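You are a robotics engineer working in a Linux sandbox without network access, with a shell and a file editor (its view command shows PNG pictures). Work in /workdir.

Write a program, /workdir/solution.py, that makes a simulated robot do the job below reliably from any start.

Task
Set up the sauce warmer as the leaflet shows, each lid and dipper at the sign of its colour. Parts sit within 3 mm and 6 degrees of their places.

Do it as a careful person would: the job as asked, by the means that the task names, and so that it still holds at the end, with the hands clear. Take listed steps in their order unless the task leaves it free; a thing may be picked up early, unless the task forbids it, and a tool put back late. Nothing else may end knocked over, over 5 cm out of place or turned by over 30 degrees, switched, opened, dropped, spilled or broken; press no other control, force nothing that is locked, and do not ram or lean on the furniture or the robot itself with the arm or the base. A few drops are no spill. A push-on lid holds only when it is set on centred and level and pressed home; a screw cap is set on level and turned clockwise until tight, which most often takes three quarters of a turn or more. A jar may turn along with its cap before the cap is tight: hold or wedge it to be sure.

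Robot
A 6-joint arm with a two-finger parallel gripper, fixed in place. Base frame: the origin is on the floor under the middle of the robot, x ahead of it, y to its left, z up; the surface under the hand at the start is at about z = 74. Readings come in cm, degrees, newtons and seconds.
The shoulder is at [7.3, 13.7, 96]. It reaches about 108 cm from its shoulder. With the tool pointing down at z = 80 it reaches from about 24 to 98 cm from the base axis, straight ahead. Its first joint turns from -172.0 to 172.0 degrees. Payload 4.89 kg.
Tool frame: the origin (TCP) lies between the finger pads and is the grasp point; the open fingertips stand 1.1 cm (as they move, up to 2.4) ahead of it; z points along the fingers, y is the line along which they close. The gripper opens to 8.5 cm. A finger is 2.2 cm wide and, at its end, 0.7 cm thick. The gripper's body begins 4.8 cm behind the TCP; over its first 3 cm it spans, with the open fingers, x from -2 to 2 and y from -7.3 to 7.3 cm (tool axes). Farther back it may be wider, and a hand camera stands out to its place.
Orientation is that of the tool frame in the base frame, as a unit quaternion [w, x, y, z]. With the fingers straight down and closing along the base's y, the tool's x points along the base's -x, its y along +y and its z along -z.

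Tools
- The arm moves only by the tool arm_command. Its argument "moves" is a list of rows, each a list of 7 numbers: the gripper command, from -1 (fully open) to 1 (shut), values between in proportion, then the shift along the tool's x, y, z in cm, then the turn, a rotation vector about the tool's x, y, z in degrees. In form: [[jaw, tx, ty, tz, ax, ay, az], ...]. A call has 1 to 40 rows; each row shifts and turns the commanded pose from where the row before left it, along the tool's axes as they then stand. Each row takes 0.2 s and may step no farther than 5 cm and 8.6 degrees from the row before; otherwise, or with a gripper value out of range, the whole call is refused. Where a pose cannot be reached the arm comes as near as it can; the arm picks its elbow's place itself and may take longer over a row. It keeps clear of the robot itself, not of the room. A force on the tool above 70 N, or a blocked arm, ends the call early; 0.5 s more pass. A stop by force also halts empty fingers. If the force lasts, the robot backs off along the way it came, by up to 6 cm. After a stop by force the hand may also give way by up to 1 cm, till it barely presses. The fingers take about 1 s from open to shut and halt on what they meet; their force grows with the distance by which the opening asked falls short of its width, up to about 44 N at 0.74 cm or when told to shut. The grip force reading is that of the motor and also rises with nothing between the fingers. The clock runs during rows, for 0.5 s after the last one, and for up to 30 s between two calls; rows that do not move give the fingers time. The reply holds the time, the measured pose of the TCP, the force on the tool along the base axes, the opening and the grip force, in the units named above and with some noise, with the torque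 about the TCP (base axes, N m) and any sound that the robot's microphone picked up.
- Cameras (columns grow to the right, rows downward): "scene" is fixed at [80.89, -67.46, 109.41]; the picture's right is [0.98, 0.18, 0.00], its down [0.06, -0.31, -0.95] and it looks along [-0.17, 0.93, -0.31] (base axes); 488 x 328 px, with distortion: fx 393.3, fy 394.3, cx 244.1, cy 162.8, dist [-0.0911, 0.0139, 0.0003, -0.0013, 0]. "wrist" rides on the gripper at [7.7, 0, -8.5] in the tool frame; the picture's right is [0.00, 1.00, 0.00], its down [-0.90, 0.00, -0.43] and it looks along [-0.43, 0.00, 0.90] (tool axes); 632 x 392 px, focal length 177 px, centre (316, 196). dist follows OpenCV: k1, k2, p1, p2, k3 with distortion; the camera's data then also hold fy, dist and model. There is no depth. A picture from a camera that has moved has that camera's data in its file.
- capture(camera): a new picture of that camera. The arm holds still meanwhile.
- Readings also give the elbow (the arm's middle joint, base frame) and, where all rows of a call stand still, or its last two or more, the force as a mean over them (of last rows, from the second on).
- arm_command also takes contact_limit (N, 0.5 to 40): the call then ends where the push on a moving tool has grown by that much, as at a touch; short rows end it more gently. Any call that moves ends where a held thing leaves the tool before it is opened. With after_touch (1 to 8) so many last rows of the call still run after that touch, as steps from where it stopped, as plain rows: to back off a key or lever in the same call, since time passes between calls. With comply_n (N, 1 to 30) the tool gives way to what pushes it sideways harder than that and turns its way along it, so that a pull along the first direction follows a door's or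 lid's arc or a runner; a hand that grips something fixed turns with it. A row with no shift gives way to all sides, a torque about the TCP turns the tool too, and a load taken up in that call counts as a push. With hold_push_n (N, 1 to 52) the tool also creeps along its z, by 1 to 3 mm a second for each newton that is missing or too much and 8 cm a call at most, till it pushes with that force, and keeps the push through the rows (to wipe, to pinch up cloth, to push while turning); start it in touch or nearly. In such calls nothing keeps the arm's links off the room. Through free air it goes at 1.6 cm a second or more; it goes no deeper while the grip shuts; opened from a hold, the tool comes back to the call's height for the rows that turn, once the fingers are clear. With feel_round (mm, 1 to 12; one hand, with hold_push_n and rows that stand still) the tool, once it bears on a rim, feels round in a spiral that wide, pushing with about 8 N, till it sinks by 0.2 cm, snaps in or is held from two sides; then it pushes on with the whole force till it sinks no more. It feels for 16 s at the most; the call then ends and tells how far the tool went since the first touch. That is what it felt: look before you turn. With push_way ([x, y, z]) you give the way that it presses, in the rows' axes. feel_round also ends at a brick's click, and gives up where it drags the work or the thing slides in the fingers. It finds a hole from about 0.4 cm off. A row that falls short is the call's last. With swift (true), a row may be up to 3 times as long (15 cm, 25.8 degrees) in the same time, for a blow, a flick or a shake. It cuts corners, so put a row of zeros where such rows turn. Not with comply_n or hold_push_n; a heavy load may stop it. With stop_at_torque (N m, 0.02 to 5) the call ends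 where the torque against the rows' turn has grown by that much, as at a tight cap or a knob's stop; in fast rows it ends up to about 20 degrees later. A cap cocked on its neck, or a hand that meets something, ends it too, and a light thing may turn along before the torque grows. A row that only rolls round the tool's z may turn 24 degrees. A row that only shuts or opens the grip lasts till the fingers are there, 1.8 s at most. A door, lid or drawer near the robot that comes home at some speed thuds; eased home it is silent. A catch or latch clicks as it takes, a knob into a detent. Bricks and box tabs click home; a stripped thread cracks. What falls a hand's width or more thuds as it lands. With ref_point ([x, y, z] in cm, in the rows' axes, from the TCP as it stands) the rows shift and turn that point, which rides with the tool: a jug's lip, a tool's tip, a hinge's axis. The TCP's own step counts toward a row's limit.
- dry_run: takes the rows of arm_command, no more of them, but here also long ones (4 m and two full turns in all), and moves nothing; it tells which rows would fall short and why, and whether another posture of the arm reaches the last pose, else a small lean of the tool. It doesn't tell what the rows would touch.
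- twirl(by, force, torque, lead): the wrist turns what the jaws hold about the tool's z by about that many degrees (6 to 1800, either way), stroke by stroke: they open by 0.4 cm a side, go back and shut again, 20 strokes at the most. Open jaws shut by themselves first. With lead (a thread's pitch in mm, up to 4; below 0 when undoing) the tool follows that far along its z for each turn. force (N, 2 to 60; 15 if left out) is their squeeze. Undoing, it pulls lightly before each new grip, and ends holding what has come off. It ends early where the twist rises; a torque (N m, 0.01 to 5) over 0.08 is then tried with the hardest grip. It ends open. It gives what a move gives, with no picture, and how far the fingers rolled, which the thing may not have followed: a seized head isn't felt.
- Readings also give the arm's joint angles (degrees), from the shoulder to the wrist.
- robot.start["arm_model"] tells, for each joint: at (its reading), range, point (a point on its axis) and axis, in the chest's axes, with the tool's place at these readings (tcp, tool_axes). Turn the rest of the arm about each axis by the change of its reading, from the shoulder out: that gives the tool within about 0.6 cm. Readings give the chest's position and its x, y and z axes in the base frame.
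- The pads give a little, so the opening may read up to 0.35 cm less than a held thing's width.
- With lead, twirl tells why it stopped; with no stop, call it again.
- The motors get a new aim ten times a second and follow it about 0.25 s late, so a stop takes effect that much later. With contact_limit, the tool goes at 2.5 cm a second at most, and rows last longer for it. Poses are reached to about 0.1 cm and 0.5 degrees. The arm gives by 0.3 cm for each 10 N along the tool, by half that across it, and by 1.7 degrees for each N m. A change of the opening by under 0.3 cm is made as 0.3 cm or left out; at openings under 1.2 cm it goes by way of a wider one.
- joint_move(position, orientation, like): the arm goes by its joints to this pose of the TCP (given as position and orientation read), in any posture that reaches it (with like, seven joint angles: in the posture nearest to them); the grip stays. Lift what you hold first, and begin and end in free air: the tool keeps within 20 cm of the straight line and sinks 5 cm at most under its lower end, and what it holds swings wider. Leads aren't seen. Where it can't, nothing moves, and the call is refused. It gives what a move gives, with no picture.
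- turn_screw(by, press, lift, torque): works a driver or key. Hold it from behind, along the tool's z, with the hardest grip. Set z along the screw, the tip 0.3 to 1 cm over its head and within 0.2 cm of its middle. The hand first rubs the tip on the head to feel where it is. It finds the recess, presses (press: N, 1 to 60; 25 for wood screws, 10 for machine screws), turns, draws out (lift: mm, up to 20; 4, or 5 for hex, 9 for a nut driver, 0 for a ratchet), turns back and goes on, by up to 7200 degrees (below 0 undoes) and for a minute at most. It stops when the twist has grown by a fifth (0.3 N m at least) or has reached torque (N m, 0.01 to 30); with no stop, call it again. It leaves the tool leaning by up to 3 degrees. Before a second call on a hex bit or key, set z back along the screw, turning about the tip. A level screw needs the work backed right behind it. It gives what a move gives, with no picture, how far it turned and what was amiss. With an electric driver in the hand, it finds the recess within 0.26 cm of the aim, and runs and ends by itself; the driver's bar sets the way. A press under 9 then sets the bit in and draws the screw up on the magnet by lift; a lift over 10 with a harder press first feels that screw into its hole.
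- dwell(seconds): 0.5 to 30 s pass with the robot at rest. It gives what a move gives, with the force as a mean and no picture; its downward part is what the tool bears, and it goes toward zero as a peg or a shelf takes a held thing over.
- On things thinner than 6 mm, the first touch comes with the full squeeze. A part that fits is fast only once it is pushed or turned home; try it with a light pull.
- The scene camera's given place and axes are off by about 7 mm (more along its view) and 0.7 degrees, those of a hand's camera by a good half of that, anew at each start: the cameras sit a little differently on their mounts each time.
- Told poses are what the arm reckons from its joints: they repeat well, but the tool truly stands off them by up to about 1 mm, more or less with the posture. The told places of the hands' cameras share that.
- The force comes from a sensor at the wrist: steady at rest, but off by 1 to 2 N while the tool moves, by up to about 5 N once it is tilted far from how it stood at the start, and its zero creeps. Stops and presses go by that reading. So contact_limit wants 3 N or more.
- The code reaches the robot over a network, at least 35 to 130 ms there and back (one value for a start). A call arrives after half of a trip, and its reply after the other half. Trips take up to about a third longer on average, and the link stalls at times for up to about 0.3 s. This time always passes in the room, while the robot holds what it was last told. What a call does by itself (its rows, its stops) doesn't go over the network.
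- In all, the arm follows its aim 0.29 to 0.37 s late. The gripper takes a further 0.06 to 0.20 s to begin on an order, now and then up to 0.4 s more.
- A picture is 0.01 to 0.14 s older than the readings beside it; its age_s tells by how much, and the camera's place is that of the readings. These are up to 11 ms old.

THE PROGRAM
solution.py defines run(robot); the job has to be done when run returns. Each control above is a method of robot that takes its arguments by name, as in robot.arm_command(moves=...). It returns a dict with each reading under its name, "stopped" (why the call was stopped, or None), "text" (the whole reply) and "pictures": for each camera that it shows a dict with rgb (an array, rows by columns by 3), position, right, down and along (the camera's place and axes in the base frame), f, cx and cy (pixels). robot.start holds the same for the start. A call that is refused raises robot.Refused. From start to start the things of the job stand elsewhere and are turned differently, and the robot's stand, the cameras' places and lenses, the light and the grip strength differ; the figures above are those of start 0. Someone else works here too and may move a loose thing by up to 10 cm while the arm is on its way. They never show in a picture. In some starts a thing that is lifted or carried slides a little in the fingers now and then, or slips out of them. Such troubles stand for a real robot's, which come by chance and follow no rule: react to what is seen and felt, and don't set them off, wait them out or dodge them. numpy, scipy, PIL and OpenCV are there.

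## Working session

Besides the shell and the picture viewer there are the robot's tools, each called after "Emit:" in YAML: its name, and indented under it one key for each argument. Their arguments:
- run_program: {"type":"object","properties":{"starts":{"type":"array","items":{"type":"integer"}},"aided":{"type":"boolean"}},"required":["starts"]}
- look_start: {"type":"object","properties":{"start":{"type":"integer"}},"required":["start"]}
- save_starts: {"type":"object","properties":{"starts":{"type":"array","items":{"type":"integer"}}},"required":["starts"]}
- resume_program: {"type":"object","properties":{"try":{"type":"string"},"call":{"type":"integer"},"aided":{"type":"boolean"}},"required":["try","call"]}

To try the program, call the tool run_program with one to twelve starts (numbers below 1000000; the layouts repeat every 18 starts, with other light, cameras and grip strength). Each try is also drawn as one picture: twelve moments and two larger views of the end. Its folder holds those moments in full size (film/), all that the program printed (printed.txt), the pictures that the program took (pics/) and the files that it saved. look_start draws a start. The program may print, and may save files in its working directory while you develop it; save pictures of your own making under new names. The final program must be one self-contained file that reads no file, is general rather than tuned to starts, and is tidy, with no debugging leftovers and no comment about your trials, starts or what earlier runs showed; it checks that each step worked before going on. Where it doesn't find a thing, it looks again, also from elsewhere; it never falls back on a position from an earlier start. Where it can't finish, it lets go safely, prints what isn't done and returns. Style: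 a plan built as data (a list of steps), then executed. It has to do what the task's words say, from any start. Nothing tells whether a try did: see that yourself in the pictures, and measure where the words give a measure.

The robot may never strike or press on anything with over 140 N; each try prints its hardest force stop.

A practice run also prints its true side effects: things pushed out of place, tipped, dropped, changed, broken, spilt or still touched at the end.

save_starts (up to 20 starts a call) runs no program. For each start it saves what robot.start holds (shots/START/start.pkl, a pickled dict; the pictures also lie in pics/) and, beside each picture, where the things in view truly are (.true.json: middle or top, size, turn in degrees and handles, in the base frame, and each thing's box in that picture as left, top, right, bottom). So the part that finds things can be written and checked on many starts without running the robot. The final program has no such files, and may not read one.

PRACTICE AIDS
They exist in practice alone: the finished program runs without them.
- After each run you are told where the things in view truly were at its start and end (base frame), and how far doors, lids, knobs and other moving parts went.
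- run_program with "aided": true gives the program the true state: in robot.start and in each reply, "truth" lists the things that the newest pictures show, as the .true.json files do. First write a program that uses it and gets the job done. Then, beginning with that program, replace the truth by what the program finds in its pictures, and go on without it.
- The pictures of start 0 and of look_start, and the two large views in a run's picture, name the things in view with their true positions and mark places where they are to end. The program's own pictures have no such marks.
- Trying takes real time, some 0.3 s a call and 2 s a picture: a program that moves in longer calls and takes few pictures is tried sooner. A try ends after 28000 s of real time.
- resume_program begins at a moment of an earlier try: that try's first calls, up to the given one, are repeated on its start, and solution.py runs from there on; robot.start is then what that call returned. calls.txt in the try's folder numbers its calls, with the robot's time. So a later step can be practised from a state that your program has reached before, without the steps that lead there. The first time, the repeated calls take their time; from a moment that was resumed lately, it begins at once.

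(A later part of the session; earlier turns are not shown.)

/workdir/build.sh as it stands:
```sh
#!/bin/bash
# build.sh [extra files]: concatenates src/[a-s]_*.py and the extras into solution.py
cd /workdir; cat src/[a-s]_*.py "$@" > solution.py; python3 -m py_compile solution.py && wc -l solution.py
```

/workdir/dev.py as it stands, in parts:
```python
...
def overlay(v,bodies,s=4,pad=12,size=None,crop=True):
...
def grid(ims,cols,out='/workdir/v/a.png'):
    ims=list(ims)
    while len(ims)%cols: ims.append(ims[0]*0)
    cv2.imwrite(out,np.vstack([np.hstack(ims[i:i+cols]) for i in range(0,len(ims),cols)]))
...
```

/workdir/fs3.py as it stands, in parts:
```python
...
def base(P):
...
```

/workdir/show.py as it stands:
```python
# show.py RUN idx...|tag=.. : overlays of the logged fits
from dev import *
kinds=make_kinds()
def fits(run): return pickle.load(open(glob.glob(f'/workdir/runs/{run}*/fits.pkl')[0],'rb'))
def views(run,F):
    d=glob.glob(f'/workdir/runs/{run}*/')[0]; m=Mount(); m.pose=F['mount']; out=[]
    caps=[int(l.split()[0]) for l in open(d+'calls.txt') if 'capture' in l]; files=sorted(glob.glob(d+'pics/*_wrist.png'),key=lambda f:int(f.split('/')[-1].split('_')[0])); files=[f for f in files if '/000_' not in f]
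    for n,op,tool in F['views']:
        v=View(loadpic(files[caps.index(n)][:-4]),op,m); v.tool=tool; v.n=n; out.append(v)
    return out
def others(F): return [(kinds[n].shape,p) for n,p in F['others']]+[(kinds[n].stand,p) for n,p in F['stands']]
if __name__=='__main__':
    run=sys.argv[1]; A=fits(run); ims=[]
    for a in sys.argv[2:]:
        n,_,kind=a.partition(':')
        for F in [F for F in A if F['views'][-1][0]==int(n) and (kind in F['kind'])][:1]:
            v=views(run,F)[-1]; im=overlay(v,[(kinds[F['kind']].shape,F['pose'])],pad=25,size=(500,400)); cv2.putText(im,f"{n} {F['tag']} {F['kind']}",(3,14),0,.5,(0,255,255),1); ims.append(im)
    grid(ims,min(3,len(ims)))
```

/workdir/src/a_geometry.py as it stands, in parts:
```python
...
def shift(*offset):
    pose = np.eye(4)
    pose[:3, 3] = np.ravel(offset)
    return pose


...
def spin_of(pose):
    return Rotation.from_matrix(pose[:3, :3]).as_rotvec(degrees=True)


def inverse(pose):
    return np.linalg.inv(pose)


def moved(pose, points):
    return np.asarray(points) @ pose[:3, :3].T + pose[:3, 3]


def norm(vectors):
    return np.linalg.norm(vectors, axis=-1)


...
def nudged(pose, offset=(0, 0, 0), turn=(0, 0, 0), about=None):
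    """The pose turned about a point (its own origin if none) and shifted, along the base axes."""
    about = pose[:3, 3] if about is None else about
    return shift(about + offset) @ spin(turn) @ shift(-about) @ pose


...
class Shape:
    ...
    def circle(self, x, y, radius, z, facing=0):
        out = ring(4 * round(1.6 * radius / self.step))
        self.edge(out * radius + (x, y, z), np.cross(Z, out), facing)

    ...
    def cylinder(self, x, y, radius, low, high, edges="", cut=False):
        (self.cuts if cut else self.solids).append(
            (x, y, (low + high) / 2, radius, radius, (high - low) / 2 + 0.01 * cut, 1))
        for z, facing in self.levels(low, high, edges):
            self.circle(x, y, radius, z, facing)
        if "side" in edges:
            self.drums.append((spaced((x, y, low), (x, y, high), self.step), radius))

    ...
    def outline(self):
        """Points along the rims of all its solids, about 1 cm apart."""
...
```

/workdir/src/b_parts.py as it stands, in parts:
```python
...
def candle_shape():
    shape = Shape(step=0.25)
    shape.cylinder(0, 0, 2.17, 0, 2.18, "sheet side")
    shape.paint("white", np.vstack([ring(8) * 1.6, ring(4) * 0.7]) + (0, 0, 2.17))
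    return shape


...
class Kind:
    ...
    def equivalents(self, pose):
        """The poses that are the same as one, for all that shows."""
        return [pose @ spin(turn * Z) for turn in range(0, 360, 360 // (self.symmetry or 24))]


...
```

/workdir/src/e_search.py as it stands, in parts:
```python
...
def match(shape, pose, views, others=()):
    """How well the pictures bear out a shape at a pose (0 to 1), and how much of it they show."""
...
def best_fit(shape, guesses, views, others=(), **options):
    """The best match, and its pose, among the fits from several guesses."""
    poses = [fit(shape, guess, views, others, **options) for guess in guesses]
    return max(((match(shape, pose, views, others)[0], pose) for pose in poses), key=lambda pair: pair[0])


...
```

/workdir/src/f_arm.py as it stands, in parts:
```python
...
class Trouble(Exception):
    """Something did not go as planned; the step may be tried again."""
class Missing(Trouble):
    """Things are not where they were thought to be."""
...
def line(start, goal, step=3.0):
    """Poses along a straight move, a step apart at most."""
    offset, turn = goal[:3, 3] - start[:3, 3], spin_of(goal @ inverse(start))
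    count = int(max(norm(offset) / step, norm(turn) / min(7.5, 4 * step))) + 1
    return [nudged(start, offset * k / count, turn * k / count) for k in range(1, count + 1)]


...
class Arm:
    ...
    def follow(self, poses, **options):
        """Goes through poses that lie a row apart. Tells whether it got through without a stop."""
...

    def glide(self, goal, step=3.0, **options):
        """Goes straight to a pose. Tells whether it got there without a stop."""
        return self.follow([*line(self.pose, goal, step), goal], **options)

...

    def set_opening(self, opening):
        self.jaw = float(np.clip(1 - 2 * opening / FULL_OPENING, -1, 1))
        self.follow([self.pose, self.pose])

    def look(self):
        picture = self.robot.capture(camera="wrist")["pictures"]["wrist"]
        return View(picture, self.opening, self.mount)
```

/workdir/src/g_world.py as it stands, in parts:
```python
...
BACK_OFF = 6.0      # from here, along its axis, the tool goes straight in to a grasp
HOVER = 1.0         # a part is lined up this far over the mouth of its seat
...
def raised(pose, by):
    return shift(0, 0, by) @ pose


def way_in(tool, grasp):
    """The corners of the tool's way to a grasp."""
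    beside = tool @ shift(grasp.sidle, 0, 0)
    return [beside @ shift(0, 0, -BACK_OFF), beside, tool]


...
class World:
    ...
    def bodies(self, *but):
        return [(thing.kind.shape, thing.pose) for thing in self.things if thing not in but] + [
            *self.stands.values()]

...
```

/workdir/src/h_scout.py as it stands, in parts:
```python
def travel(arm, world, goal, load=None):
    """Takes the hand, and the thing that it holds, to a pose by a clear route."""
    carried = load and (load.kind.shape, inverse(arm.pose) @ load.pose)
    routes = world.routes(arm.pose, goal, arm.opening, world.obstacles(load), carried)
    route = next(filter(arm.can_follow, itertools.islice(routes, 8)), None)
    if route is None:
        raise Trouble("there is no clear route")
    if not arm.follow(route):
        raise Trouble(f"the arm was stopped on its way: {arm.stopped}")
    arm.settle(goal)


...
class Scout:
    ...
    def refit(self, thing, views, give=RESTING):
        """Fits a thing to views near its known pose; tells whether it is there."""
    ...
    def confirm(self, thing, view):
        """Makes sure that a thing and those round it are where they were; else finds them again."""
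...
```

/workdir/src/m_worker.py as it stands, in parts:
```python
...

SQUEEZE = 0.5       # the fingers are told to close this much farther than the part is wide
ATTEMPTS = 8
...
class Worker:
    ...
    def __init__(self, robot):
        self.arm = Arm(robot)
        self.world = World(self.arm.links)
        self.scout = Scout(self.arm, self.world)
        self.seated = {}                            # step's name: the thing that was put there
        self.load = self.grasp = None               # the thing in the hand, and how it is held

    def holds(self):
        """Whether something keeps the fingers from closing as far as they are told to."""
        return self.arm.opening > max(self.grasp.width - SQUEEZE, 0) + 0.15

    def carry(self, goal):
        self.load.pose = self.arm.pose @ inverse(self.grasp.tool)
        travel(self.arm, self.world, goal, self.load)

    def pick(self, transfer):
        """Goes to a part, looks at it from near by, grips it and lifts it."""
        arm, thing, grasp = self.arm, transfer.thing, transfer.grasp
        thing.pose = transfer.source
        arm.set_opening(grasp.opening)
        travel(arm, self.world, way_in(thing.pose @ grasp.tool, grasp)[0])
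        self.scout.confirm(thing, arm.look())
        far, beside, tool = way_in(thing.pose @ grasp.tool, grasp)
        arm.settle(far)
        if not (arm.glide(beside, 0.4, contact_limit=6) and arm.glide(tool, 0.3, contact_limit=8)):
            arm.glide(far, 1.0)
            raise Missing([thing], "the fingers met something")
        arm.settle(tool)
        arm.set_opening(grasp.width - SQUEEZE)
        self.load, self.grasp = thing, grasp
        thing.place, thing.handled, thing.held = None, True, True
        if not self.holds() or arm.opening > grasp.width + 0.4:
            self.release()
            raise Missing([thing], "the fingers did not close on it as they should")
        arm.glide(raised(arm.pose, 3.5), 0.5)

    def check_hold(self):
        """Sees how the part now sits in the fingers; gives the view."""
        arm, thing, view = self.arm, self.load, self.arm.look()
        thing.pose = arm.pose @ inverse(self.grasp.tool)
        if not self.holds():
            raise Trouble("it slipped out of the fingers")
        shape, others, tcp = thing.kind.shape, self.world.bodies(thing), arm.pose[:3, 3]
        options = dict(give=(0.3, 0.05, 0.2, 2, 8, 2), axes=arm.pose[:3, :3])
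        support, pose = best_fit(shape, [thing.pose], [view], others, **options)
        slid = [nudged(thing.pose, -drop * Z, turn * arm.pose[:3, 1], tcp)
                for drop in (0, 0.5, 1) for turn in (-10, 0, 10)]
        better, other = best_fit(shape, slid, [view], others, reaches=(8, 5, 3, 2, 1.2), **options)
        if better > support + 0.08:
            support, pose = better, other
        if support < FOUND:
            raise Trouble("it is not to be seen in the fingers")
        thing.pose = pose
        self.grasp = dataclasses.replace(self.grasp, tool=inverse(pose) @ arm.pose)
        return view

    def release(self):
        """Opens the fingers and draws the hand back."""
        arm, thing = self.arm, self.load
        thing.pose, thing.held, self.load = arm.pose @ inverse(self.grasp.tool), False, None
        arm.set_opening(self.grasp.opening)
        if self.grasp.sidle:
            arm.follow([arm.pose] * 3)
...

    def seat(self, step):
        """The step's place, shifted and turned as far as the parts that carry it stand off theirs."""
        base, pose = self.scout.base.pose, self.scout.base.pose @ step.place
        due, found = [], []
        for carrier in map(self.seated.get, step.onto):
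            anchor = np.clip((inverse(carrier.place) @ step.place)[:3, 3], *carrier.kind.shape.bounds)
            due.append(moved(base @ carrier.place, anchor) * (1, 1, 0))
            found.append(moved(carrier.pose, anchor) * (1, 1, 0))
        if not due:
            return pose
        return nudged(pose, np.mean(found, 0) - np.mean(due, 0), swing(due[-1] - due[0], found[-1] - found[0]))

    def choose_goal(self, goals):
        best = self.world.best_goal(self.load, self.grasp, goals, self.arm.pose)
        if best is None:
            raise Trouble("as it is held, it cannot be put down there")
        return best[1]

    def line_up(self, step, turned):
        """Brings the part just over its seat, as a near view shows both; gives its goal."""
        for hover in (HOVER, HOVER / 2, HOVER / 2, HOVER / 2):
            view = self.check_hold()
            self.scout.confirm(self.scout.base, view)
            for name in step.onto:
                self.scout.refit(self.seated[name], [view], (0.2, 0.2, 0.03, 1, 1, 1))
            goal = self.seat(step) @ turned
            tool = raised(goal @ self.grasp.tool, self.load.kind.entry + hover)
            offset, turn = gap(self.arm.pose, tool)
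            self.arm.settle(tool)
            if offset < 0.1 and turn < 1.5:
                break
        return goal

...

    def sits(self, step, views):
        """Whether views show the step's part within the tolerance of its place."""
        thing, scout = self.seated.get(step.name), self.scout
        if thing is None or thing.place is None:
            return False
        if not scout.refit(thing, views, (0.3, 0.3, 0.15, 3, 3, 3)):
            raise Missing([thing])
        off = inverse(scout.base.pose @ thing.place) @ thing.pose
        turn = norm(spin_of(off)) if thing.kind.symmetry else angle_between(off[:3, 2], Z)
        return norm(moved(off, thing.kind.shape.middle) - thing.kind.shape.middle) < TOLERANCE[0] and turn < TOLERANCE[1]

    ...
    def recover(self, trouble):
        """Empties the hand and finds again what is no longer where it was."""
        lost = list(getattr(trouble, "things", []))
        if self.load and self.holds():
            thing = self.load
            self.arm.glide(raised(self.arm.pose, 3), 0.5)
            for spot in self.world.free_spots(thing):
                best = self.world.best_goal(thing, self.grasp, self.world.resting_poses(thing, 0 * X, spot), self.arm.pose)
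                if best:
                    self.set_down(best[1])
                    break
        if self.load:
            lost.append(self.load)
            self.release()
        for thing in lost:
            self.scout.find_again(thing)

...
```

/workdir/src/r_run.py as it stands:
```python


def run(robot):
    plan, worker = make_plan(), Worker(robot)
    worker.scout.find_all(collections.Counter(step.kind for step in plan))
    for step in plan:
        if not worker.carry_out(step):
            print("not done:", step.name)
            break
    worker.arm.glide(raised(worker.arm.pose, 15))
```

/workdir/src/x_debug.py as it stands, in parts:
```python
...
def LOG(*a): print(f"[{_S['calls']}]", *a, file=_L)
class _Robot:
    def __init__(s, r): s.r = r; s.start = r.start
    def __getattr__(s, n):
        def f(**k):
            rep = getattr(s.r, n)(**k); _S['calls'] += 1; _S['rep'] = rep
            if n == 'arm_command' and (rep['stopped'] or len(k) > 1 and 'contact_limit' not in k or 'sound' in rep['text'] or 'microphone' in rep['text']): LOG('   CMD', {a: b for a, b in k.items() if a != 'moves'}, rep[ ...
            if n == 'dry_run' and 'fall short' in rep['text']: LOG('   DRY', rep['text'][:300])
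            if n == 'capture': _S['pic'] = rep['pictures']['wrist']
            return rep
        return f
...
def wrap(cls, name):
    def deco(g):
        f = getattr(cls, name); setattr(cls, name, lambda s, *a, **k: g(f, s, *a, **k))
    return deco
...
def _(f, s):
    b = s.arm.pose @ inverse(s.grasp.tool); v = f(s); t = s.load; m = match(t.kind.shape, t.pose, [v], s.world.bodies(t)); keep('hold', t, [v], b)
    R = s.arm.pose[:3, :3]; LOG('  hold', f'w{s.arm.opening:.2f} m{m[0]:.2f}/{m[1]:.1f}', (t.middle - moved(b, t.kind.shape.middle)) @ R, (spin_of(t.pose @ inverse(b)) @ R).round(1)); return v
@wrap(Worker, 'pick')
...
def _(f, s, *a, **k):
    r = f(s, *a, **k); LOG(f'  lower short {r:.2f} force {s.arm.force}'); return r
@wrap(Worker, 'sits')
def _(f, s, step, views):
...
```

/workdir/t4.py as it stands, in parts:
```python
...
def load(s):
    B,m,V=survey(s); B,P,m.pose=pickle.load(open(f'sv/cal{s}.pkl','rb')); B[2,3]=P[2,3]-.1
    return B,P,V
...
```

```bash
cd /workdir && python3 - <<'E'
def sub(f,a,b,n=1):
    s=open(f).read(); assert a in s,(f,a); open(f,'w').write(s.replace(a,b,n))
s=open('src/f_arm.py').read()
i,j=s.index('    def glide('),s.index('    def set_opening')
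s=s[:i]+'''    def glide(self, *legs, **options):
        """Goes straight from goal to goal, each given with its step. Tells whether it got through."""
        poses = [self.pose]
        for goal, step in legs:
            poses += [*line(poses[-1], goal, step), goal]
        return self.follow(poses[1:], **options)

    def settle(self, goal, points):
        """Goes to a pose near by, again and again till some points of the tool are well in line."""
        for _ in range(4):
            if norm((moved(self.pose, points) - moved(goal, points)) * (1, 1, 0.3)).max() < 0.06:
                break
            if not self.glide((goal, 0.5)):
                raise Trouble(f"the arm was stopped: {self.stopped}")

'''+s[j:]
open('src/f_arm.py','w').write(s)
sub('src/h_scout.py','    arm.settle(goal)\n','')
sub('src/r_run.py','worker.arm.glide(raised(worker.arm.pose, 15))','worker.arm.glide((raised(worker.arm.pose, 15), 3))')
s=open('src/m_worker.py').read()
i,j=s.index('        far, beside, tool = way_in'),s.index('    def seat(')
s=s[:i]+'''        far, beside, tool = way_in(thing.pose @ grasp.tool, grasp)
        if not arm.glide((far, 0.5), (beside, 0.4), (tool, 0.3), contact_limit=8):
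            arm.glide((far, 1))
            raise Missing([thing], "the fingers met something")
        arm.set_opening(grasp.width - SQUEEZE)
        self.load, self.grasp, self.hold = thing, grasp, inverse(grasp.tool)
        thing.place, thing.handled, thing.held = None, True, True
        if not self.holds() or arm.opening > grasp.width + 0.4:
            self.release()
            raise Missing([thing], "the fingers did not close on it as they should")
        arm.glide((raised(tool, 2), 0.4), (raised(tool, 4), 1))

    def check_hold(self):
        """Sees how the part now sits in the fingers; gives the view."""
        arm, thing, view = self.arm, self.load, self.arm.look()
        thing.pose = arm.pose @ self.hold
        if not self.holds():
            raise Trouble("it slipped out of the fingers")
        shape, others, tcp = thing.kind.in_hand or thing.kind.shape, self.world.bodies(thing), arm.pose[:3, 3]
        options = dict(give=(0.15, 0.03, 0.07, 0.5, 4, 0.5), axes=arm.pose[:3, :3])
        support, pose = best_fit(shape, [thing.pose], [view], others, **options)
        slid = [nudged(thing.pose, -drop * Z, turn * arm.pose[:3, 1], tcp)
                for drop in (0, 0.4, 0.8, 1.2) for turn in (-12, -6, 0, 6, 12)]
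        better, other = best_fit(shape, slid, [view], others, reaches=(5, 3, 2, 1.2), **options)
        if better > support + 0.12:
            support, pose, self.hold = better, other, inverse(arm.pose) @ other
        if support < 0.12:
            raise Trouble("it is not to be seen in the fingers")
        thing.pose = pose
        self.grasp = dataclasses.replace(self.grasp, tool=inverse(pose) @ arm.pose)
        return view

    def release(self):
        """Opens the fingers and draws the hand back."""
        arm, thing = self.arm, self.load
        thing.pose, thing.held, self.load = arm.pose @ inverse(self.grasp.tool), False, None
        arm.set_opening(self.grasp.opening)
        arm.glide((arm.pose @ shift(0, 0, -2), 0.4), (arm.pose @ shift(0, 0, -BACK_OFF), 1.5))

'''+s[j:]
i,j=s.index('    def line_up('),s.index('    def sits(')
s=s[:i]+'''    def aim(self, step, turned):
        """The part's goal, as a view shows both the part and its seat."""
        view = self.check_hold()
        self.scout.confirm(self.scout.base, view)
        for name in step.onto:
            self.scout.refit(self.seated[name], [view], (0.2, 0.2, 0.03, 1, 1, 1))
        return self.seat(step) @ turned

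    def line_up(self, step, turned):
        """Brings the part just over its seat; gives its goal."""
        kind = self.load.kind
        self.arm.glide((raised(self.aim(step, turned) @ self.grasp.tool, kind.entry + HOVER / 2), 0.5))
        goal = self.aim(step, turned)
        foot = kind.shape.outline[kind.shape.outline[:, 2] < 0.01]
        self.arm.settle(raised(goal @ self.grasp.tool, kind.entry + HOVER / 2), moved(inverse(self.grasp.tool), foot))
        return goal

    def lower(self, goal):
        """Lowers the part until it touches, or as far as the fingers have room."""
        tool = raised(goal @ self.grasp.tool, self.load.kind.drop or -0.4)
        self.arm.glide((raised(self.arm.pose, tool[2, 3] - self.arm.pose[2, 3]), 0.12), contact_limit=4)

    def is_home(self, goal):
        """Whether the part in the hand is down in its seat, by the arm's own reckoning."""
        kind = self.load.kind
        x, y, z = (self.arm.pose @ inverse(self.grasp.tool) - goal)[:3, 3]
        return np.hypot(x, y) < 0.4 and z - kind.drop < min(0.55 * kind.entry, 0.45)

    def insert(self, step):
        """Carries the part to the step's place, lowers it into its seat and lets it go."""
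        arm, thing, kind = self.arm, self.load, self.load.kind
        self.check_hold()
        goal = self.choose_goal(kind.equivalents(self.seat(step)))
        turned = inverse(self.seat(step)) @ goal
        self.carry(raised(goal @ self.grasp.tool, kind.entry + 2 * HOVER))
        for attempt in range(4):
            goal = self.line_up(step, turned)
            self.lower(goal)
            if attempt and not self.is_home(goal):
                arm.follow([arm.pose] * 3, hold_push_n=8, feel_round=3, push_way=(-Z @ arm.pose[:3, :3]).tolist())
            if self.is_home(goal):
                self.release()
                thing.pose, thing.place, self.seated[step.name] = goal, step.place @ turned, thing
                return
            arm.glide((raised(arm.pose, (goal @ self.grasp.tool - arm.pose)[2, 3] + kind.entry + HOVER), 0.3))
        raise Trouble("it does not go into its seat")

    def set_down(self, goal):
        """Carries the part to a free spot and leaves it there."""
        thing = self.load
        self.check_hold()
        self.carry(raised(goal @ self.grasp.tool, 2 * HOVER))
        self.check_hold()
        self.arm.glide((raised(goal @ self.grasp.tool, HOVER), 0.5))
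        self.lower(goal)
        self.release()
        if not self.scout.refit(thing, [self.arm.look()], (0.5, 0.5, 0.3, 5, 5, 5)):
            raise Missing([thing], "it did not stay as it was put down")

'''+s[j:]
s=s.replace("self.arm.glide(raised(self.arm.pose, 3), 0.5)","self.arm.glide((raised(self.arm.pose, 3), 0.5))")
s=s.replace("self.load = self.grasp = None ","self.load = self.grasp = self.hold = None ")
s=s.replace('''        if not scout.refit(thing, views, (0.3, 0.3, 0.15, 3, 3, 3)):''','''        if not scout.refit(thing, views, (0.1, 0.1, 0.05, 1, 1, 3)):''')
open('src/m_worker.py','w').write(s)
sub('src/x_debug.py','''    r = f(s, *a, **k); LOG(f'  lower short {r:.2f} force {s.arm.force}'); return r
''','''    return f(s, *a, **k)
@wrap(Worker, 'is_home')
def _(f, s, goal):
    r = f(s, goal); LOG('  home', r, (s.arm.pose @ inverse(s.grasp.tool) - goal)[:3, 3] @ s.scout.base.pose[:3, :3], 'stopped' if s.arm.stopped else 'no stop', s.arm.force); return r
''')
sub('src/x_debug.py','''(rep['stopped'] or len(k) > 1 and 'contact_limit' not in k or''','''(rep['stopped'] and 'as much as was asked' not in rep['stopped'] or len(k) > 1 and 'contact_limit' not in k or''')
sub('src/x_debug.py','''rep['text'][-260:].replace('\\n', ' ') if 'contact_limit' not in k else np.array(rep['ft_force']))''','''[l for l in rep['text'].split('\\n') if l.split(':')[0] not in _KEYS and not l.startswith('stopped')])''')
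sub('src/x_debug.py','class _Robot:','''_KEYS = 'clock,position,orientation,ft_force,mean force,wrist_torque,gripper_width,grip_force,joint angles,elbow,joints allow a turn about the tool\\'s z of,chest position,chest axes'.split(',')
class _Robot:''')
sub('src/x_debug.py',"or 'sound' in rep['text'] or 'microphone' in rep['text'])","or any(l.split(':')[0] not in _KEYS and not l.startswith('stopped') for l in rep['text'].strip().split('\\n')))")
sub('src/x_debug.py',"b = s.arm.pose @ inverse(s.grasp.tool); v = f(s); t = s.load; m = match(t.kind.shape,","b = s.arm.pose @ s.hold; h = s.hold; v = f(s); t = s.load; m = match(t.kind.in_hand or t.kind.shape,")
sub('src/x_debug.py',"LOG('  hold', f'w","LOG('  hold' if h is s.hold else '  SLID', f'w")
E
./build.sh src/x_debug.py
```

```text
1693 solution.py
```

Emit:
run_program:
  starts: [2]

```text
start 2: the program ran to its end; ended at 529 s after 306 calls; force stops 0; side effects: none; picture: runs/014_start2/film.png
truly, at the start (base frame, cm): warmer base middle [61.6, 30.1, 77.0], turned -55.0 degrees; warming candle middle [44.1, 26.1, 76.1], turned -144.0 degrees; sauce pot middle [17.0, 44.3, 77.6], turned 23.0 degrees; yellow knob lid middle [85.8, -2.3, 76.6], turned -45.0 degrees; yellow dipper middle [89.4, 13.2, 82.0], turned 146.0 degrees; yellow dhal sign middle [70.0, -4.2, 77.2], turned -45.0 degrees; warming candle middle [46.1, 11.5, 75.7], turned 106.0 degrees; sauce pot middle [23.2, 55.0, 77.2], turned -45.0 degrees; green knob lid middle [97.2, 3.1, 76.6], turned -104.0 degrees; green dipper middle [79.8, 2.6, 82.0], turned -151.0 degrees; green chutney sign middle [73.9, -0.4, 77.2], turned -45.0 degrees; warming candle middle [65.6, -8.3, 75.7], turned 162.0 degrees; sauce pot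 middle [42.2, 62.6, 77.6], turned -165.0 degrees; red knob lid middle [79.3, -15.6, 76.6], turned 62.0 degrees; red dipper middle [80.2, 10.8, 82.0], turned -137.0 degrees; red sambal sign middle [63.6, 2.1, 77.2], turned -45.0 degrees
truly, at the end (base frame, cm): warmer base middle [61.6, 30.1, 77.0], turned -55.0 degrees; warming candle middle [55.7, 37.0, 77.9], turned -154.0 degrees; sauce pot middle [17.0, 44.3, 77.6], turned 23.0 degrees; yellow knob lid middle [85.8, -2.3, 76.6], turned -45.0 degrees; yellow dipper middle [89.4, 13.2, 82.0], turned 146.0 degrees; yellow dhal sign middle [70.0, -4.2, 77.2], turned -45.0 degrees; warming candle middle [65.9, 22.1, 77.9], turned 136.0 degrees; sauce pot middle [23.2, 55.0, 77.2], turned -45.0 degrees; green knob lid middle [97.2, 3.1, 76.6], turned -104.0 degrees; green dipper middle [79.8, 2.6, 82.0], turned -151.0 degrees; green chutney sign middle [73.9, -0.4, 77.2], turned -45.0 degrees; warming candle middle [60.8, 29.6, 77.9], turned -150.0 degrees; sauce pot middle [42.2, 62.6, 77.6], turned -165.0 degrees; red knob lid middle [79.3, -15.6, 76.6], turned 62.0 degrees; red dipper middle [80.2, 10.8, 82.0], turned -137.0 degrees; red sambal sign middle [63.6, 2.1, 77.2], turned -45.0 degrees
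top plate: the fingers did not close on it as they should
top plate: the fingers did not close on it as they should
top plate: the fingers did not close on it as they should
top plate: the fingers did not close on it as they should
top plate: the fingers did not close on it as they should
top plate: the fingers did not close on it as they should
top plate: the fingers did not close on it as they should
top plate: the fingers did not close on it as they should
not done: top plate
```

```bash
cd /workdir && cut -c1-200 runs/014_start2/log.txt | head -70; tail -1 runs/014_start2/log.txt
```

```text
[51]   search green sign 1 [0.5] 0s
[51] board [58.36 25.15 75.12] -45.0 mount [ 0.06  0.05 -0.06] [ 0.22  0.22 -0.1 ] base [61.69 30.16 75.22] [-0.19  0.02  0.  ]
[51] left candle: pick at [-10.7  -9.4   1.2] tilt 0 cost 1.1 w4.38 lean 0/0 clr 1.6/0.9
[55]   refit candle True m0.82/0.6 [ 0.07 -0.05  0.01] [-0.  -0.2  0. ]
[59]   hold w4.36 m0.80/0.4 [-0.07 -0.02 -0.05] [-0.  -1.2 -0. ]
[62]   hold w4.36 m0.78/0.4 [ 0.   -0.02  0.02] [-0.1  1.9  0. ]
[64]   hold w4.36 m0.63/0.4 [-0.13 -0.03 -0.04] [-0.1 -2.  -0. ]
[66]   home False [-0.01  0.03  0.52] stopped [-1.1  0.2 -0.2]
[68]   hold w4.36 m0.71/0.4 [-0.11 -0.03 -0.05] [-0. -2. -0.]
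[70]   hold w4.36 m0.68/0.4 [-0.11 -0.01 -0.05] [-0.  -2.2 -0. ]
[71]   home True [0.01 0.   0.07] stopped [-1.1  0.1  0.5]
[71]   home True [0.01 0.   0.07] stopped [-1.1  0.1  0.5]
[74]   refit candle True m0.79/0.6 [-0.02 -0.02  0.03] [ 0.  -0.9  0. ]
[74]   SITS left candle True [-0.02 -0.02  0.03] [ 0.  -0.9  0. ]
[74] middle candle: pick at [ 28.8 -18.5   0.8] tilt 17 cost 1.4 w4.38 lean 17/0 clr 1.8/0.9
[78]   refit candle True m0.81/0.6 [0.01 0.13 0.03] [ 0.5 -0.9  3.1]
[82]   hold w4.32 m0.63/0.4 [ 0.01 -0.03  0.  ] [-0.  -1.1  0. ]
[85]   hold w4.32 m0.73/0.4 [ 0.14 -0.02  0.03] [ 0.  2. -0.]
[87]   hold w4.32 m0.70/0.4 [ 0.15 -0.01  0.03] [-0.   1.6  0. ]
[88]   home True [0.04 0.02 0.07] stopped [-0.2 -0.1  0.2]
[91]   refit candle True m0.76/0.6 [-0.03 -0.02 -0.02] [-0.1  0.6  0. ]
[91]   SITS middle candle True [-0.03 -0.02 -0.02] [-0.1  0.6  0. ]
[91] right candle: pick at [  1.  -18.2   0.9] tilt 19 cost 1.5 w4.38 lean 19/0 clr 1.9/0.9
[95]   refit candle True m0.81/0.6 [0.03 0.11 0.04] [ 0.6 -2.1  5.9]
[99]   hold w4.39 m0.80/0.4 [-0.03 -0.05 -0.01] [-0.   1.1  0. ]
[102]   hold w4.39 m0.75/0.4 [ 0.06 -0.02  0.04] [-0.1  4.   0. ]
[104]   hold w4.39 m0.69/0.4 [ 0.1  -0.02  0.03] [-0.1  4.1  0. ]
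[108]   home False [0.14 0.05 0.5 ] stopped [ 0.9 -1.5 -1.8]
[110]   hold w4.39 m0.71/0.4 [ 0.07 -0.01  0.03] [-0.1  3.3  0. ]
[112]   hold w4.39 m0.72/0.4 [ 0.07 -0.01  0.02] [-0.1  3.3  0. ]
[114]   home False [0.07 0.03 0.54] stopped [-0.2 -0.4 -0.3]
[115]    CMD {'hold_push_n': 8, 'feel_round': 3, 'push_way': [0.05767625104368217, 0.0015678980866243673, 0.9983341082829617]} stopped in row 3: it sank and bears again, or is held from two sides; the
[115]   home True [ 0.16 -0.03  0.08] stopped [-0.1  0.7 -0.3]
[118]   refit candle True m0.76/0.6 [-0.06  0.06 -0.02] [-0.3  0.5  0. ]
[118]   SITS right candle True [-0.06  0.06 -0.02] [-0.3  0.5  0. ]
[118] left panel: pick at [20.9 -2.   4.7] tilt 0 cost 0.3 w0.5 lean 0/0 clr 3.0/3.0
[122]   refit panel True m0.55/0.1 [ 0.02  0.02 -0.  ] [-0.  -0.  -0.2]
[126]   SLID w0.47 m0.36/0.3 [ 0.41 -0.   -0.03] [-0.   4.5  0. ]
[129]   SLID w0.47 m0.31/0.2 [-0.43  0.    0.02] [-0.  -4.7  0. ]
[129]   refit base True m0.73/0.5 [ 0.03  0.07 -0.  ] [-0.1  0.  -0.1]
[131]   hold w0.47 m0.20/0.3 [0.03 0.   0.  ] [-0.   0.2  0. ]
[133]   home True [ 0.   -0.03  0.07] stopped [-1.1  0.3  1. ]
[136]   refit panel True m0.53/0.1 [-0.08 -0.   -0.  ] [-0.  -0.6 -1.4]
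[136]   SITS left panel True [-0.08 -0.   -0.  ] [-0.  -0.6 -1.4]
[136] right panel: pick at [20.8 10.8  4.7] tilt 0 cost 0.1 w0.5 lean 0/0 clr 2.6/3.0
[140]   refit panel True m0.53/0.1 [-0.02 -0.02 -0.  ] [ 0.   0.1 -2.8]
[144]   SLID w0.47 m0.28/0.3 [ 0.41 -0.   -0.03] [-0.   4.7  0. ]
[147]   SLID w0.47 m0.31/0.2 [-0.4   0.    0.02] [-0.  -4.6  0. ]
[147]   refit base True m0.76/0.5 [ 0.09 -0.03  0.01] [-0.1  0.2  0.1]
[149]   hold w0.47 m0.30/0.3 [0.06 0.   0.  ] [-0.   0.2  0. ]
[154]   home True [ 0.01 -0.04  0.09] stopped [-0.8  0.3  0.4]
[157]   refit panel True m0.54/0.1 [ 0.02 -0.01 -0.  ] [ 0.1  0.2 -0.9]
[157]   SITS right panel True [ 0.02 -0.01 -0.  ] [ 0.1  0.2 -0.9]
[157] top plate: pick at [-25.5   0.    1.9] tilt 0 cost 1.0 w1.95 lean 0/0 clr 0.8/3.0
[161]   refit plate True m0.72/0.4 [0.   0.04 0.02] [-0.3 -0.2 -0. ]
[165]  TROUBLE the fingers did not close on it as they should
[177]   found again plate [-25.5   0.    2. ] -> [-25.5   0.1   2. ] tilt 0
[177] top plate: pick at [-25.5   0.1   2. ] tilt 0 cost 1.0 w1.95 lean 0/0 clr 0.8/3.0
[181]   refit plate True m0.92/0.4 [-0.01 -0.06 -0.01] [ 0.  -0.1 -0. ]
[185]  TROUBLE the fingers did not close on it as they should
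[197]   found again plate [-25.4   0.1   1.9] -> [-25.5   0.1   2. ] tilt 0
[197] top plate: pick at [-25.5   0.1   2. ] tilt 0 cost 1.0 w1.95 lean 0/0 clr 0.8/3.0
[201]   refit plate True m0.68/0.4 [-0.02 -0.03 -0.  ] [ 0.3  0.3 -0. ]
[205]  TROUBLE the fingers did not close on it as they should
[217]   found again plate [-25.5   0.1   2. ] -> [-25.5   0.2   2. ] tilt 0
[217] top plate: pick at [-25.5   0.2   2. ] tilt 0 cost 1.0 w1.95 lean 0/0 clr 0.8/3.0
[221]   refit plate True m0.91/0.4 [0.03 0.05 0.02] [0.  0.2 0. ]
[225]  TROUBLE the fingers did not close on it as they should
[237]   found again plate [-25.4   0.2   2. ] -> [-25.5   0.2   2. ] tilt 0
[237] top plate: pick at [-25.5   0.2   2. ] tilt 0 cost 2.5 w1.95 lean 0/0 clr 0.8/3.0
[306] END 512s real, cpu 60s, clock 529.0
```

```bash
cd /workdir && python3 - <<'E'
from show import *
A=fits('014'); ims=[]
for n in (55,59,64,104,118):
    F=[F for F in A if F['views'][-1][0]==n and F['kind']=='candle'][0]; v=views('014',F)[0]
    ims.append(overlay(v,[(kinds['candle'].shape,F['before'])],pad=14,size=(520,520)))
F=[F for F in A if F['views'][-1][0]==104 and F['kind']=='base'][0]; v=views('014',F)[0]
ims.append(cv2.resize((255*(v.rgb[150:260,260:370,::-1]/255.)**.7).astype(np.uint8),(520,520),interpolation=cv2.INTER_CUBIC))
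grid(ims,3)
E
```

```text
(no output)
```

View /workdir/v/a.png

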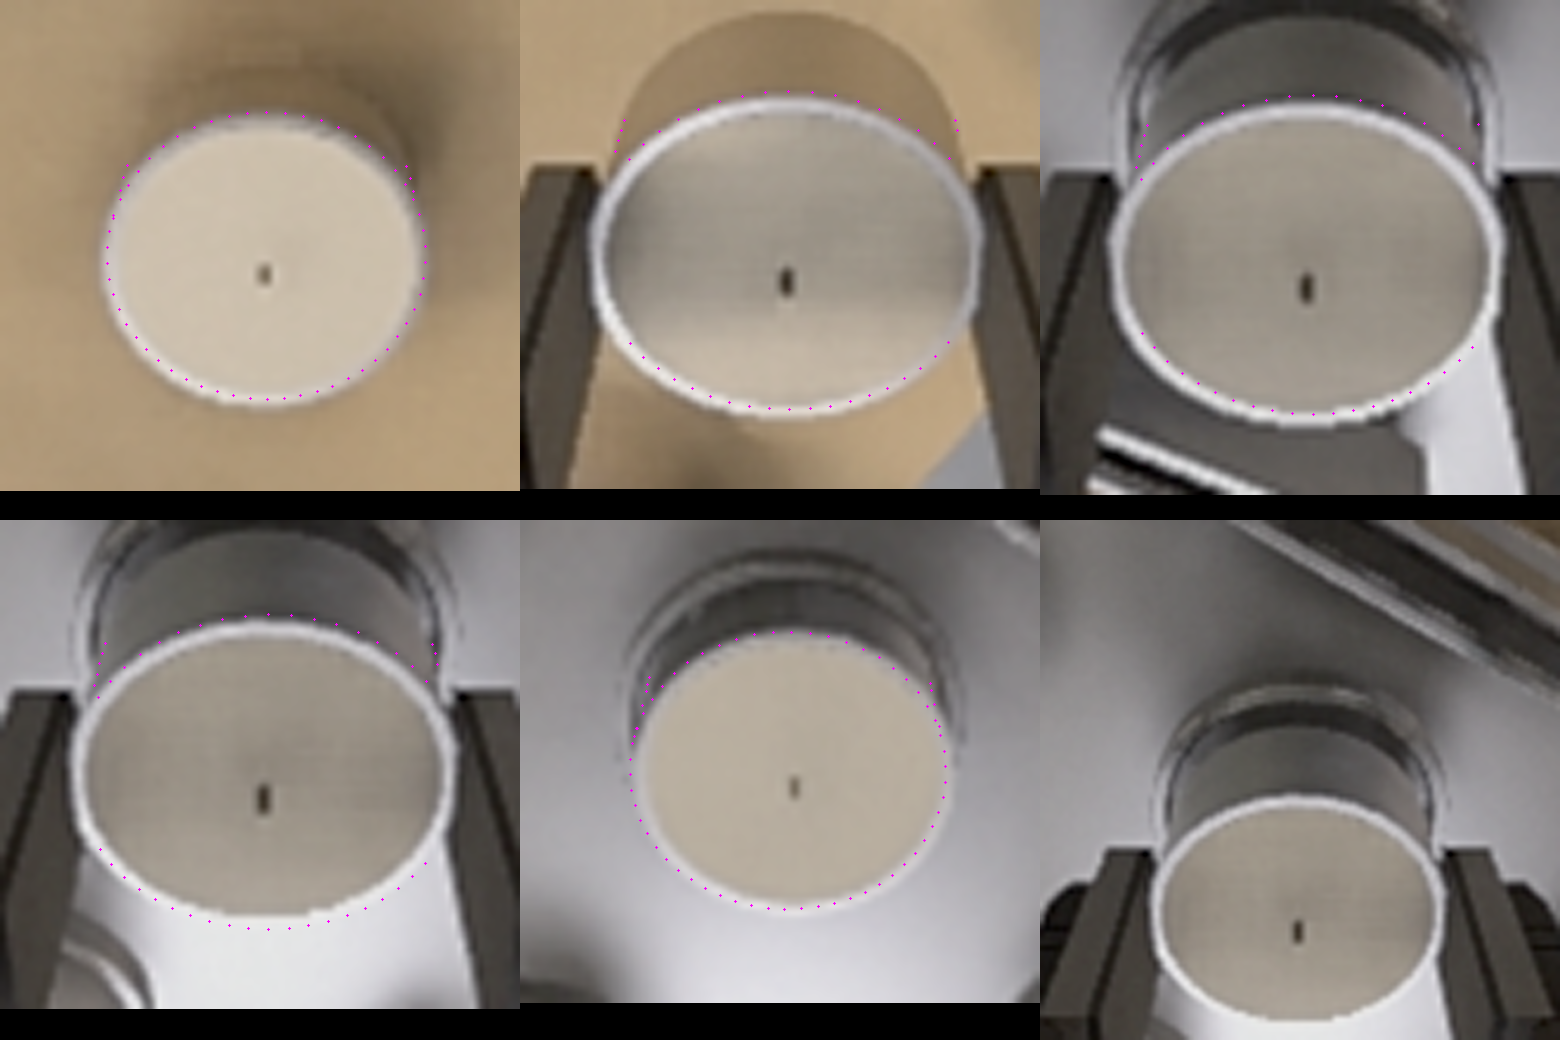

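```bash
cd /workdir && python3 - <<'E'
def sub(f,a,b,n=1):
    s=open(f).read(); assert a in s,(f,a); open(f,'w').write(s.replace(a,b,n))
sub('src/b_parts.py','''    shape.cylinder(0, 0, 2.17, 0, 2.18, "sheet side")
''','''    shape.cylinder(0, 0, 2.19, 0, 2.18, "top side foot")
    shape.circle(0, 0, 2.0, 2.18)
''')
sub('src/m_worker.py','SQUEEZE = 0.5 ','SQUEEZE = 0.8 ')
sub('src/m_worker.py','''        if not self.holds() or arm.opening > grasp.width + 0.4:
''','''        if not self.holds() or arm.opening > grasp.width + 0.4:
            print(arm.opening)
''')
sub('src/m_worker.py',"support, pose = best_fit(shape, [thing.pose], [view], others, **options)","support, pose = best_fit(shape, [thing.pose], [view], others, reaches=(2.5, 1.8, 1.2, 1.2), **options)")
sub('src/m_worker.py',"if better > support + 0.12:","if better > support + 0.2:")
E
python3 - <<'E'
from show import *
A=fits('014')
for F in A:
    if F['kind']=='candle' and F['tag']=='hold':
        v=views('014',F)[0]; R=v.tool[:3,:3]; sh=kinds['candle'].shape
        m,Q=best_fit(sh,[F['before']],[v],others(F),reaches=(2.5,1.8,1.2,1.2),give=(0.15, 0.03, 0.07, 0.5, 4, 0.5),axes=R)
        print(v.n,round(m,2),(Q-F['before'])[:3,3]@R,(spin_of(Q@inverse(F['before']))@R)[1].round(1),'old',(F['pose']-F['before'])[:3,3]@R)
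E
./build.sh src/x_debug.py
```

```text
59 0.87 [-0.12 -0.03 -0.01] -0.9 old [-0.09 -0.02 -0.05]
62 0.76 [-0.14 -0.03 -0.02] -1.2 old [ 0.04 -0.01  0.02]
64 0.81 [-0.11 -0.04 -0.05] -0.8 old [-0.17 -0.03 -0.04]
68 0.81 [-0.1  -0.04 -0.05] -0.8 old [-0.14 -0.03 -0.05]
70 0.85 [-0.09 -0.02 -0.06] -0.6 old [-0.15 -0.01 -0.05]
82 0.62 [-0.02 -0.06  0.04] -0.5 old [-0.01 -0.03  0.  ]
85 0.76 [-0.04 -0.04  0.02] -1.5 old [ 0.17 -0.02  0.03]
87 0.68 [ 0.03 -0.04 -0.02] -1.1 old [ 0.18 -0.01  0.03]
99 0.89 [-0.05 -0.07  0.04] 1.4 old [-0.01 -0.04 -0.01]
102 0.78 [-0.07 -0.04  0.03] 0.8 old [ 0.14 -0.01  0.04]
104 0.72 [-0.   -0.04  0.01] 1.4 old [ 0.18 -0.01  0.03]
110 0.71 [-0.07 -0.04  0.02] 0.0 old [ 0.14 -0.01  0.03]
112 0.71 [-0.06 -0.03 -0.01] 0.2 old [ 0.13 -0.01  0.02]
1695 solution.py
```

Emit:
run_program:
  starts: [2,4]

```text
start 2: the program ran to its end; ended at 400 s after 242 calls; force stops 0; side effects: none; picture: runs/015_start2/film.png
truly, at the start (base frame, cm): warmer base middle [61.6, 30.1, 77.0], turned -55.0 degrees; warming candle middle [44.1, 26.1, 76.1], turned -144.0 degrees; sauce pot middle [17.0, 44.3, 77.6], turned 23.0 degrees; yellow knob lid middle [85.8, -2.3, 76.6], turned -45.0 degrees; yellow dipper middle [89.4, 13.2, 82.0], turned 146.0 degrees; yellow dhal sign middle [70.0, -4.2, 77.2], turned -45.0 degrees; warming candle middle [46.1, 11.5, 75.7], turned 106.0 degrees; sauce pot middle [23.2, 55.0, 77.2], turned -45.0 degrees; green knob lid middle [97.2, 3.1, 76.6], turned -104.0 degrees; green dipper middle [79.8, 2.6, 82.0], turned -151.0 degrees; green chutney sign middle [73.9, -0.4, 77.2], turned -45.0 degrees; warming candle middle [65.6, -8.3, 75.7], turned 162.0 degrees; sauce pot middle [42.2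, 62.6, 77.6], turned -165.0 degrees; red knob lid middle [79.3, -15.6, 76.6], turned 62.0 degrees; red dipper middle [80.2, 10.8, 82.0], turned -137.0 degrees; red sambal sign middle [63.6, 2.1, 77.2], turned -45.0 degrees
truly, at the end (base frame, cm): warmer base middle [61.6, 30.1, 77.0], turned -55.0 degrees; warming candle middle [55.7, 37.0, 77.9], turned -153.0 degrees; sauce pot middle [17.0, 44.3, 77.6], turned 23.0 degrees; yellow knob lid middle [85.8, -2.3, 76.6], turned -45.0 degrees; yellow dipper middle [89.4, 13.2, 82.0], turned 146.0 degrees; yellow dhal sign middle [70.0, -4.2, 77.2], turned -45.0 degrees; warming candle middle [65.9, 22.2, 77.9], turned 127.0 degrees; sauce pot middle [23.2, 55.0, 77.2], turned -45.0 degrees; green knob lid middle [97.2, 3.1, 76.6], turned -104.0 degrees; green dipper middle [79.8, 2.6, 82.0], turned -151.0 degrees; green chutney sign middle [73.9, -0.4, 77.2], turned -45.0 degrees; warming candle middle [60.8, 29.6, 77.9], turned -149.0 degrees; sauce pot middle [42.2, 62.6, 77.6], turned -165.0 degrees; red knob lid middle [79.3, -15.6, 76.6], turned 62.0 degrees; red dipper middle [80.2, 10.8, 82.0], turned -137.0 degrees; red sambal sign middle [63.6, 2.1, 77.2], turned -45.0 degrees
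right panel: not where it was: yellow lid
right panel: it did not stay as it was put down
0.0
right panel: the fingers did not close on it as they should
right panel: no grasp is clear
0.0
right panel: the fingers did not close on it as they should
right panel: no grasp is clear
0.0
right panel: the fingers did not close on it as they should
right panel: no grasp is clear
not done: right panel

start 4: the program ran to its end; ended at 378 s after 192 calls; force stops 0; side effects: cw end1 is still touched; picture: runs/015_start4/film.png
truly, at the start (base frame, cm): warmer base middle [59.9, 23.3, 77.0], turned -44.0 degrees; warming candle middle [57.6, -6.4, 76.1], turned 130.0 degrees; sauce pot middle [19.6, 37.5, 77.6], turned -44.0 degrees; yellow knob lid middle [83.2, -8.4, 76.6], turned -44.0 degrees; yellow dipper middle [85.6, 11.4, 82.0], turned -133.0 degrees; yellow dhal sign middle [67.5, -10.6, 77.2], turned -44.0 degrees; warming candle middle [36.4, 19.8, 76.1], turned -24.0 degrees; sauce pot middle [27.6, 45.7, 77.6], turned -44.0 degrees; green dipper middle [75.8, -4.4, 82.0], turned -165.0 degrees; green chutney sign middle [71.3, -6.6, 77.2], turned -44.0 degrees; warming candle middle [46.9, 18.1, 76.1], turned -141.0 degrees; sauce pot middle [36.9, 56.9, 77.6], turned 76.0 degrees; red knob lid middle [78.1, -22.4, 76.4], turned 149.0 degrees; red dipper middle [79.4, 4.1, 82.0], turned -65.0 degrees; red sambal sign middle [61.0, -4.3, 77.2], turned -44.0 degrees; end panel middle [68.9, 2.7, 79.6], turned -44.0 degrees
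truly, at the end (base frame, cm): warmer base middle [59.9, 23.3, 77.0], turned -44.0 degrees; warming candle middle [59.3, 22.5, 77.9], turned 160.0 degrees; sauce pot middle [19.6, 37.5, 77.6], turned -44.0 degrees; yellow knob lid middle [83.2, -8.4, 76.6], turned -44.0 degrees; yellow dipper middle [85.6, 11.4, 82.0], turned -133.0 degrees; yellow dhal sign middle [67.5, -10.6, 77.2], turned -44.0 degrees; warming candle middle [52.8, 28.9, 77.9], turned -25.0 degrees; sauce pot middle [27.6, 45.7, 77.6], turned -44.0 degrees; green knob lid middle [90.9, 5.7, 76.6], turned 55.0 degrees; green dipper middle [75.8, -4.4, 82.0], turned -165.0 degrees; green chutney sign middle [71.3, -6.6, 77.2], turned -44.0 degrees; warming candle middle [65.7, 16.3, 77.9], turned -110.0 degrees; sauce pot middle [36.9, 56.9, 77.6], turned 76.0 degrees; red knob lid middle [78.1, -22.4, 76.4], turned 149.0 degrees; red dipper middle [79.4, 4.1, 82.0], turned -65.0 degrees; red sambal sign middle [61.0, -4.3, 77.2], turned -44.0 degrees
right panel: it does not go into its seat
right panel: it is not to be seen in the fingers
right panel: it is not to be seen in the fingers
right panel: it is not to be seen in the fingers
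right panel: it is not to be seen in the fingers
right panel: it is not to be seen in the fingers
right panel: it is not to be seen in the fingers
right panel: it is not to be seen in the fingers
not done: right panel
```

```bash
cd /workdir && cat > lg.sh <<'E'
#!/bin/bash
# lg.sh RUNPREFIX [from] [to]: compact log
f=$(ls -d /workdir/runs/$1* | head -1)/log.txt
awk -v a=${2:-0} -v b=${3:-99999} '{n=substr($1,2)+0; if ($1!~/^\[/ || (n>=a && n<=b)) print}' $f | sed -e 's/  */ /g' -e 's/-0\. /0 /g' -e 's/\b0\. /0 /g' -e 's/\[ /[/g' -e 's/ \]/]/g' -e 's/0\.\([0-9]\)/.\1/g' -e "s/, 'push_way[^}]*//" -e 's/; the commanded pose[^|]*//' | cut -c1-${W:-170}
E
chmod +x lg.sh; ./lg.sh 015_start2 50 185 | grep -v 'candle'; echo; ./lg.sh 015_start4 110 180
```

```text
[51] board [58.35 25.15 75.08] -45.0 mount [.06 .02 -.03] [.21 .22 -.09] base [61.69 3.17 75.18] [-.16 .01 0]
[59] hold w4.36 m.88/.6 [-.05 -.03 -.02] [-.2 0 0]
[62] hold w4.36 m.81/.6 [-.04 -.02 -.02] [-.2 -.4 0]
[64] hold w4.36 m.84/.6 [.01 -.01 -.06] [-.2 .2 0]
[66] home True [.01 .05 .11] stopped [-1. -.1 -.2]
[77] hold w4.32 m.61/.6 [-.06 -.05 .02] [0 -1.9 0]
[80] hold w4.32 m.75/.6 [-.02 -.03 -.01] [.3 -2.8 0]
[82] hold w4.32 m.74/.6 [-.03 -.03 -.03] [.2 -2.4 0]
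[86] home True [.01 .02 .12] stopped [-.5 .6 .2]
[97] hold w4.36 m.88/.6 [0 -.08 .03] [0 .2 0]
[100] hold w4.36 m.77/.6 [-.01 -.04 .04] [0 -.4 0]
[102] hold w4.36 m.76/.6 [.01 -.03 .01] [.1 0 0]
[103] home True [.01 .02 .14] stopped [-1. -.5 .5]
[106] left panel: pick at [2.8 -2. 4.7] tilt 0 cost .3 w.5 lean 0/0 clr 3.0/3.0
[110] refit panel True m.60/.1 [.03 -.01 0] [0 0 -.9]
[114] hold w.47 m.21/.3 [.01 0 0] [0 -.2 0]
[117] hold w.47 m.33/.3 [-.01 0 0] [0 -.4 0]
[119] hold w.47 m.35/.3 [-.01 0 0] [0 -.4 0]
[121] home True [.01 -.01 .14] stopped [-.1 .1 -.3]
[124] refit panel True m.52/.1 [.06 0 0] [-.1 .5 -.7]
[124] SITS left panel True [.06 0 0] [-.1 .5 -.7]
[124] right panel: pick at [2.8 1.8 4.7] tilt 1 cost .1 w.5 lean 1/0 clr 2.6/3.0
[128] refit panel True m.61/.1 [-.01 .03 0] [0 0 -.8]
[132] hold w.47 m.25/.3 [.09 0 0] [0 0 0.]
[135] hold w.47 m.35/.3 [.05 0 0] [0 0 0.]
[135] TROUBLE not where it was: yellow lid
[137] hold w.47 m.37/.3 [.08 0 0] [0 -.2 0]
[140] hold w.47 m.30/.3 [.03 0 0] [0 -.2 0]
[145] refit panel False m.00/.1 [0 0 0.] [0 0 -0.]
[145] TROUBLE it did not stay as it was put down
[157] found again panel [-9. -1.9 4.7] -> [7.6 -21.4 4.3] tilt 8
[157] right panel: pick at [7.6 -21.4 4.3] tilt 8 cost .4 w.5 lean 8/0 clr 3.0/3.0
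[161] refit panel True m.63/.1 [-.03 -.02 -.01] [0 0 0.]
[165] TROUBLE the fingers did not close on it as they should
[177] search panel 1 [.29] 0s
[177] found again panel [7.7 -21.4 4.3] -> [-3.9 -11. .5] tilt 89
[177] TROUBLE no grasp is clear

[113] hold w.48 m.23/.2 [.04 0 0] [0 .1 0]
[116] hold w.48 m.31/.2 [.04 0 0] [0 -.1 0]
[118] hold w.48 m.31/.2 [.05 0 0] [0 .3 0]
[119] home True [.03 .01 .04] stopped [.9 .9 .4]
[122] refit panel True m.64/.1 [.01 .01 0] [.1 .1 -.8]
[122] SITS left panel True [.01 .01 0] [.1 .1 -.8]
[122] right panel: pick at [2.9 1.8 4.7] tilt 1 cost .1 w.5 lean 1/0 clr 1.3/3.0
[126] refit panel True m.71/.1 [-.03 -.15 0] [0 0 -.9]
[130] hold w.48 m.12/.2 [.03 0 0] [0 2.1 0]
[133] SLID w.48 m.39/.4 [.56 0 -.03] [0 3.5 0]
[133] refit base True m.80/.5 [-.09 -.02 .02] [.2 .4 0]
[135] hold w.48 m.35/.4 [.09 0 0] [0 1.5 0]
[139] home False [.04 .03 1.82] stopped [1.4 -.2 .7]
[141] hold w.48 m.23/.4 [-.01 0 -.01] [0 .3 0]
[143] hold w.48 m.23/.4 [-.01 0 -.01] [0 0 0.]
[144] home False [.07 .05 1.9] stopped [.8 .1 -.1]
[145] CMD {'hold_push_n': 8, 'feel_round': 3} stopped in row 3: it sank and bears again, or is held from two sides| ['the tool went since the first touch: [.05, -.3, -.78
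[145] home False [.06 .04 1.09] stopped [.2 .1 .9]
[147] hold w.48 m.28/.4 [.03 0 0] [0 -1.9 0]
[149] SLID w.48 m.42/.4 [.38 0 -.09] [0 1.5 0]
[152] home False [.04 -.03 1.28] stopped [1.1 .1 .9]
[153] CMD {'hold_push_n': 8, 'feel_round': 3} stopped in row 3: it sank and bears again, or is held from two sides| ['the tool went since the first touch: [-.17, -.44, -.
[153] home False [.08 -.22 .9] stopped [-.6 .5 .8]
[155] hold w.48 m.34/.4 [.05 0 0] [0 -.7 0]
[157] hold w.48 m.35/.4 [.07 0 -.01] [0 0 -0.]
[159] home False [.01 .02 1.] stopped [1.1 -.4 .7]
[160] CMD {'hold_push_n': 8, 'feel_round': 3} None | ['the tool went since the first touch: [-.07, -.06, -.19]']
[160] home False [.07 -.02 .81] no stop [.6 -.2 6.4]
[161] TROUBLE it does not go into its seat
[163] hold w.48 m.26/.4 [.01 0 0] [0 -.9 0]
[166] hold w.48 m.28/.4 [0 0 -.01] [0 -1.3 0]
[171] refit panel True m.50/.1 [-.06 .11 -.07] [-1.5 .8 -.1]
[171] right panel: pick at [6.1 -11.1 5.3] tilt 2 cost .1 w.5 lean 2/0 clr 3.0/3.0
[175] refit panel True m.49/.1 [-.03 .02 0] [0 0 -.1]
[179] TROUBLE it is not to be seen in the fingers
```

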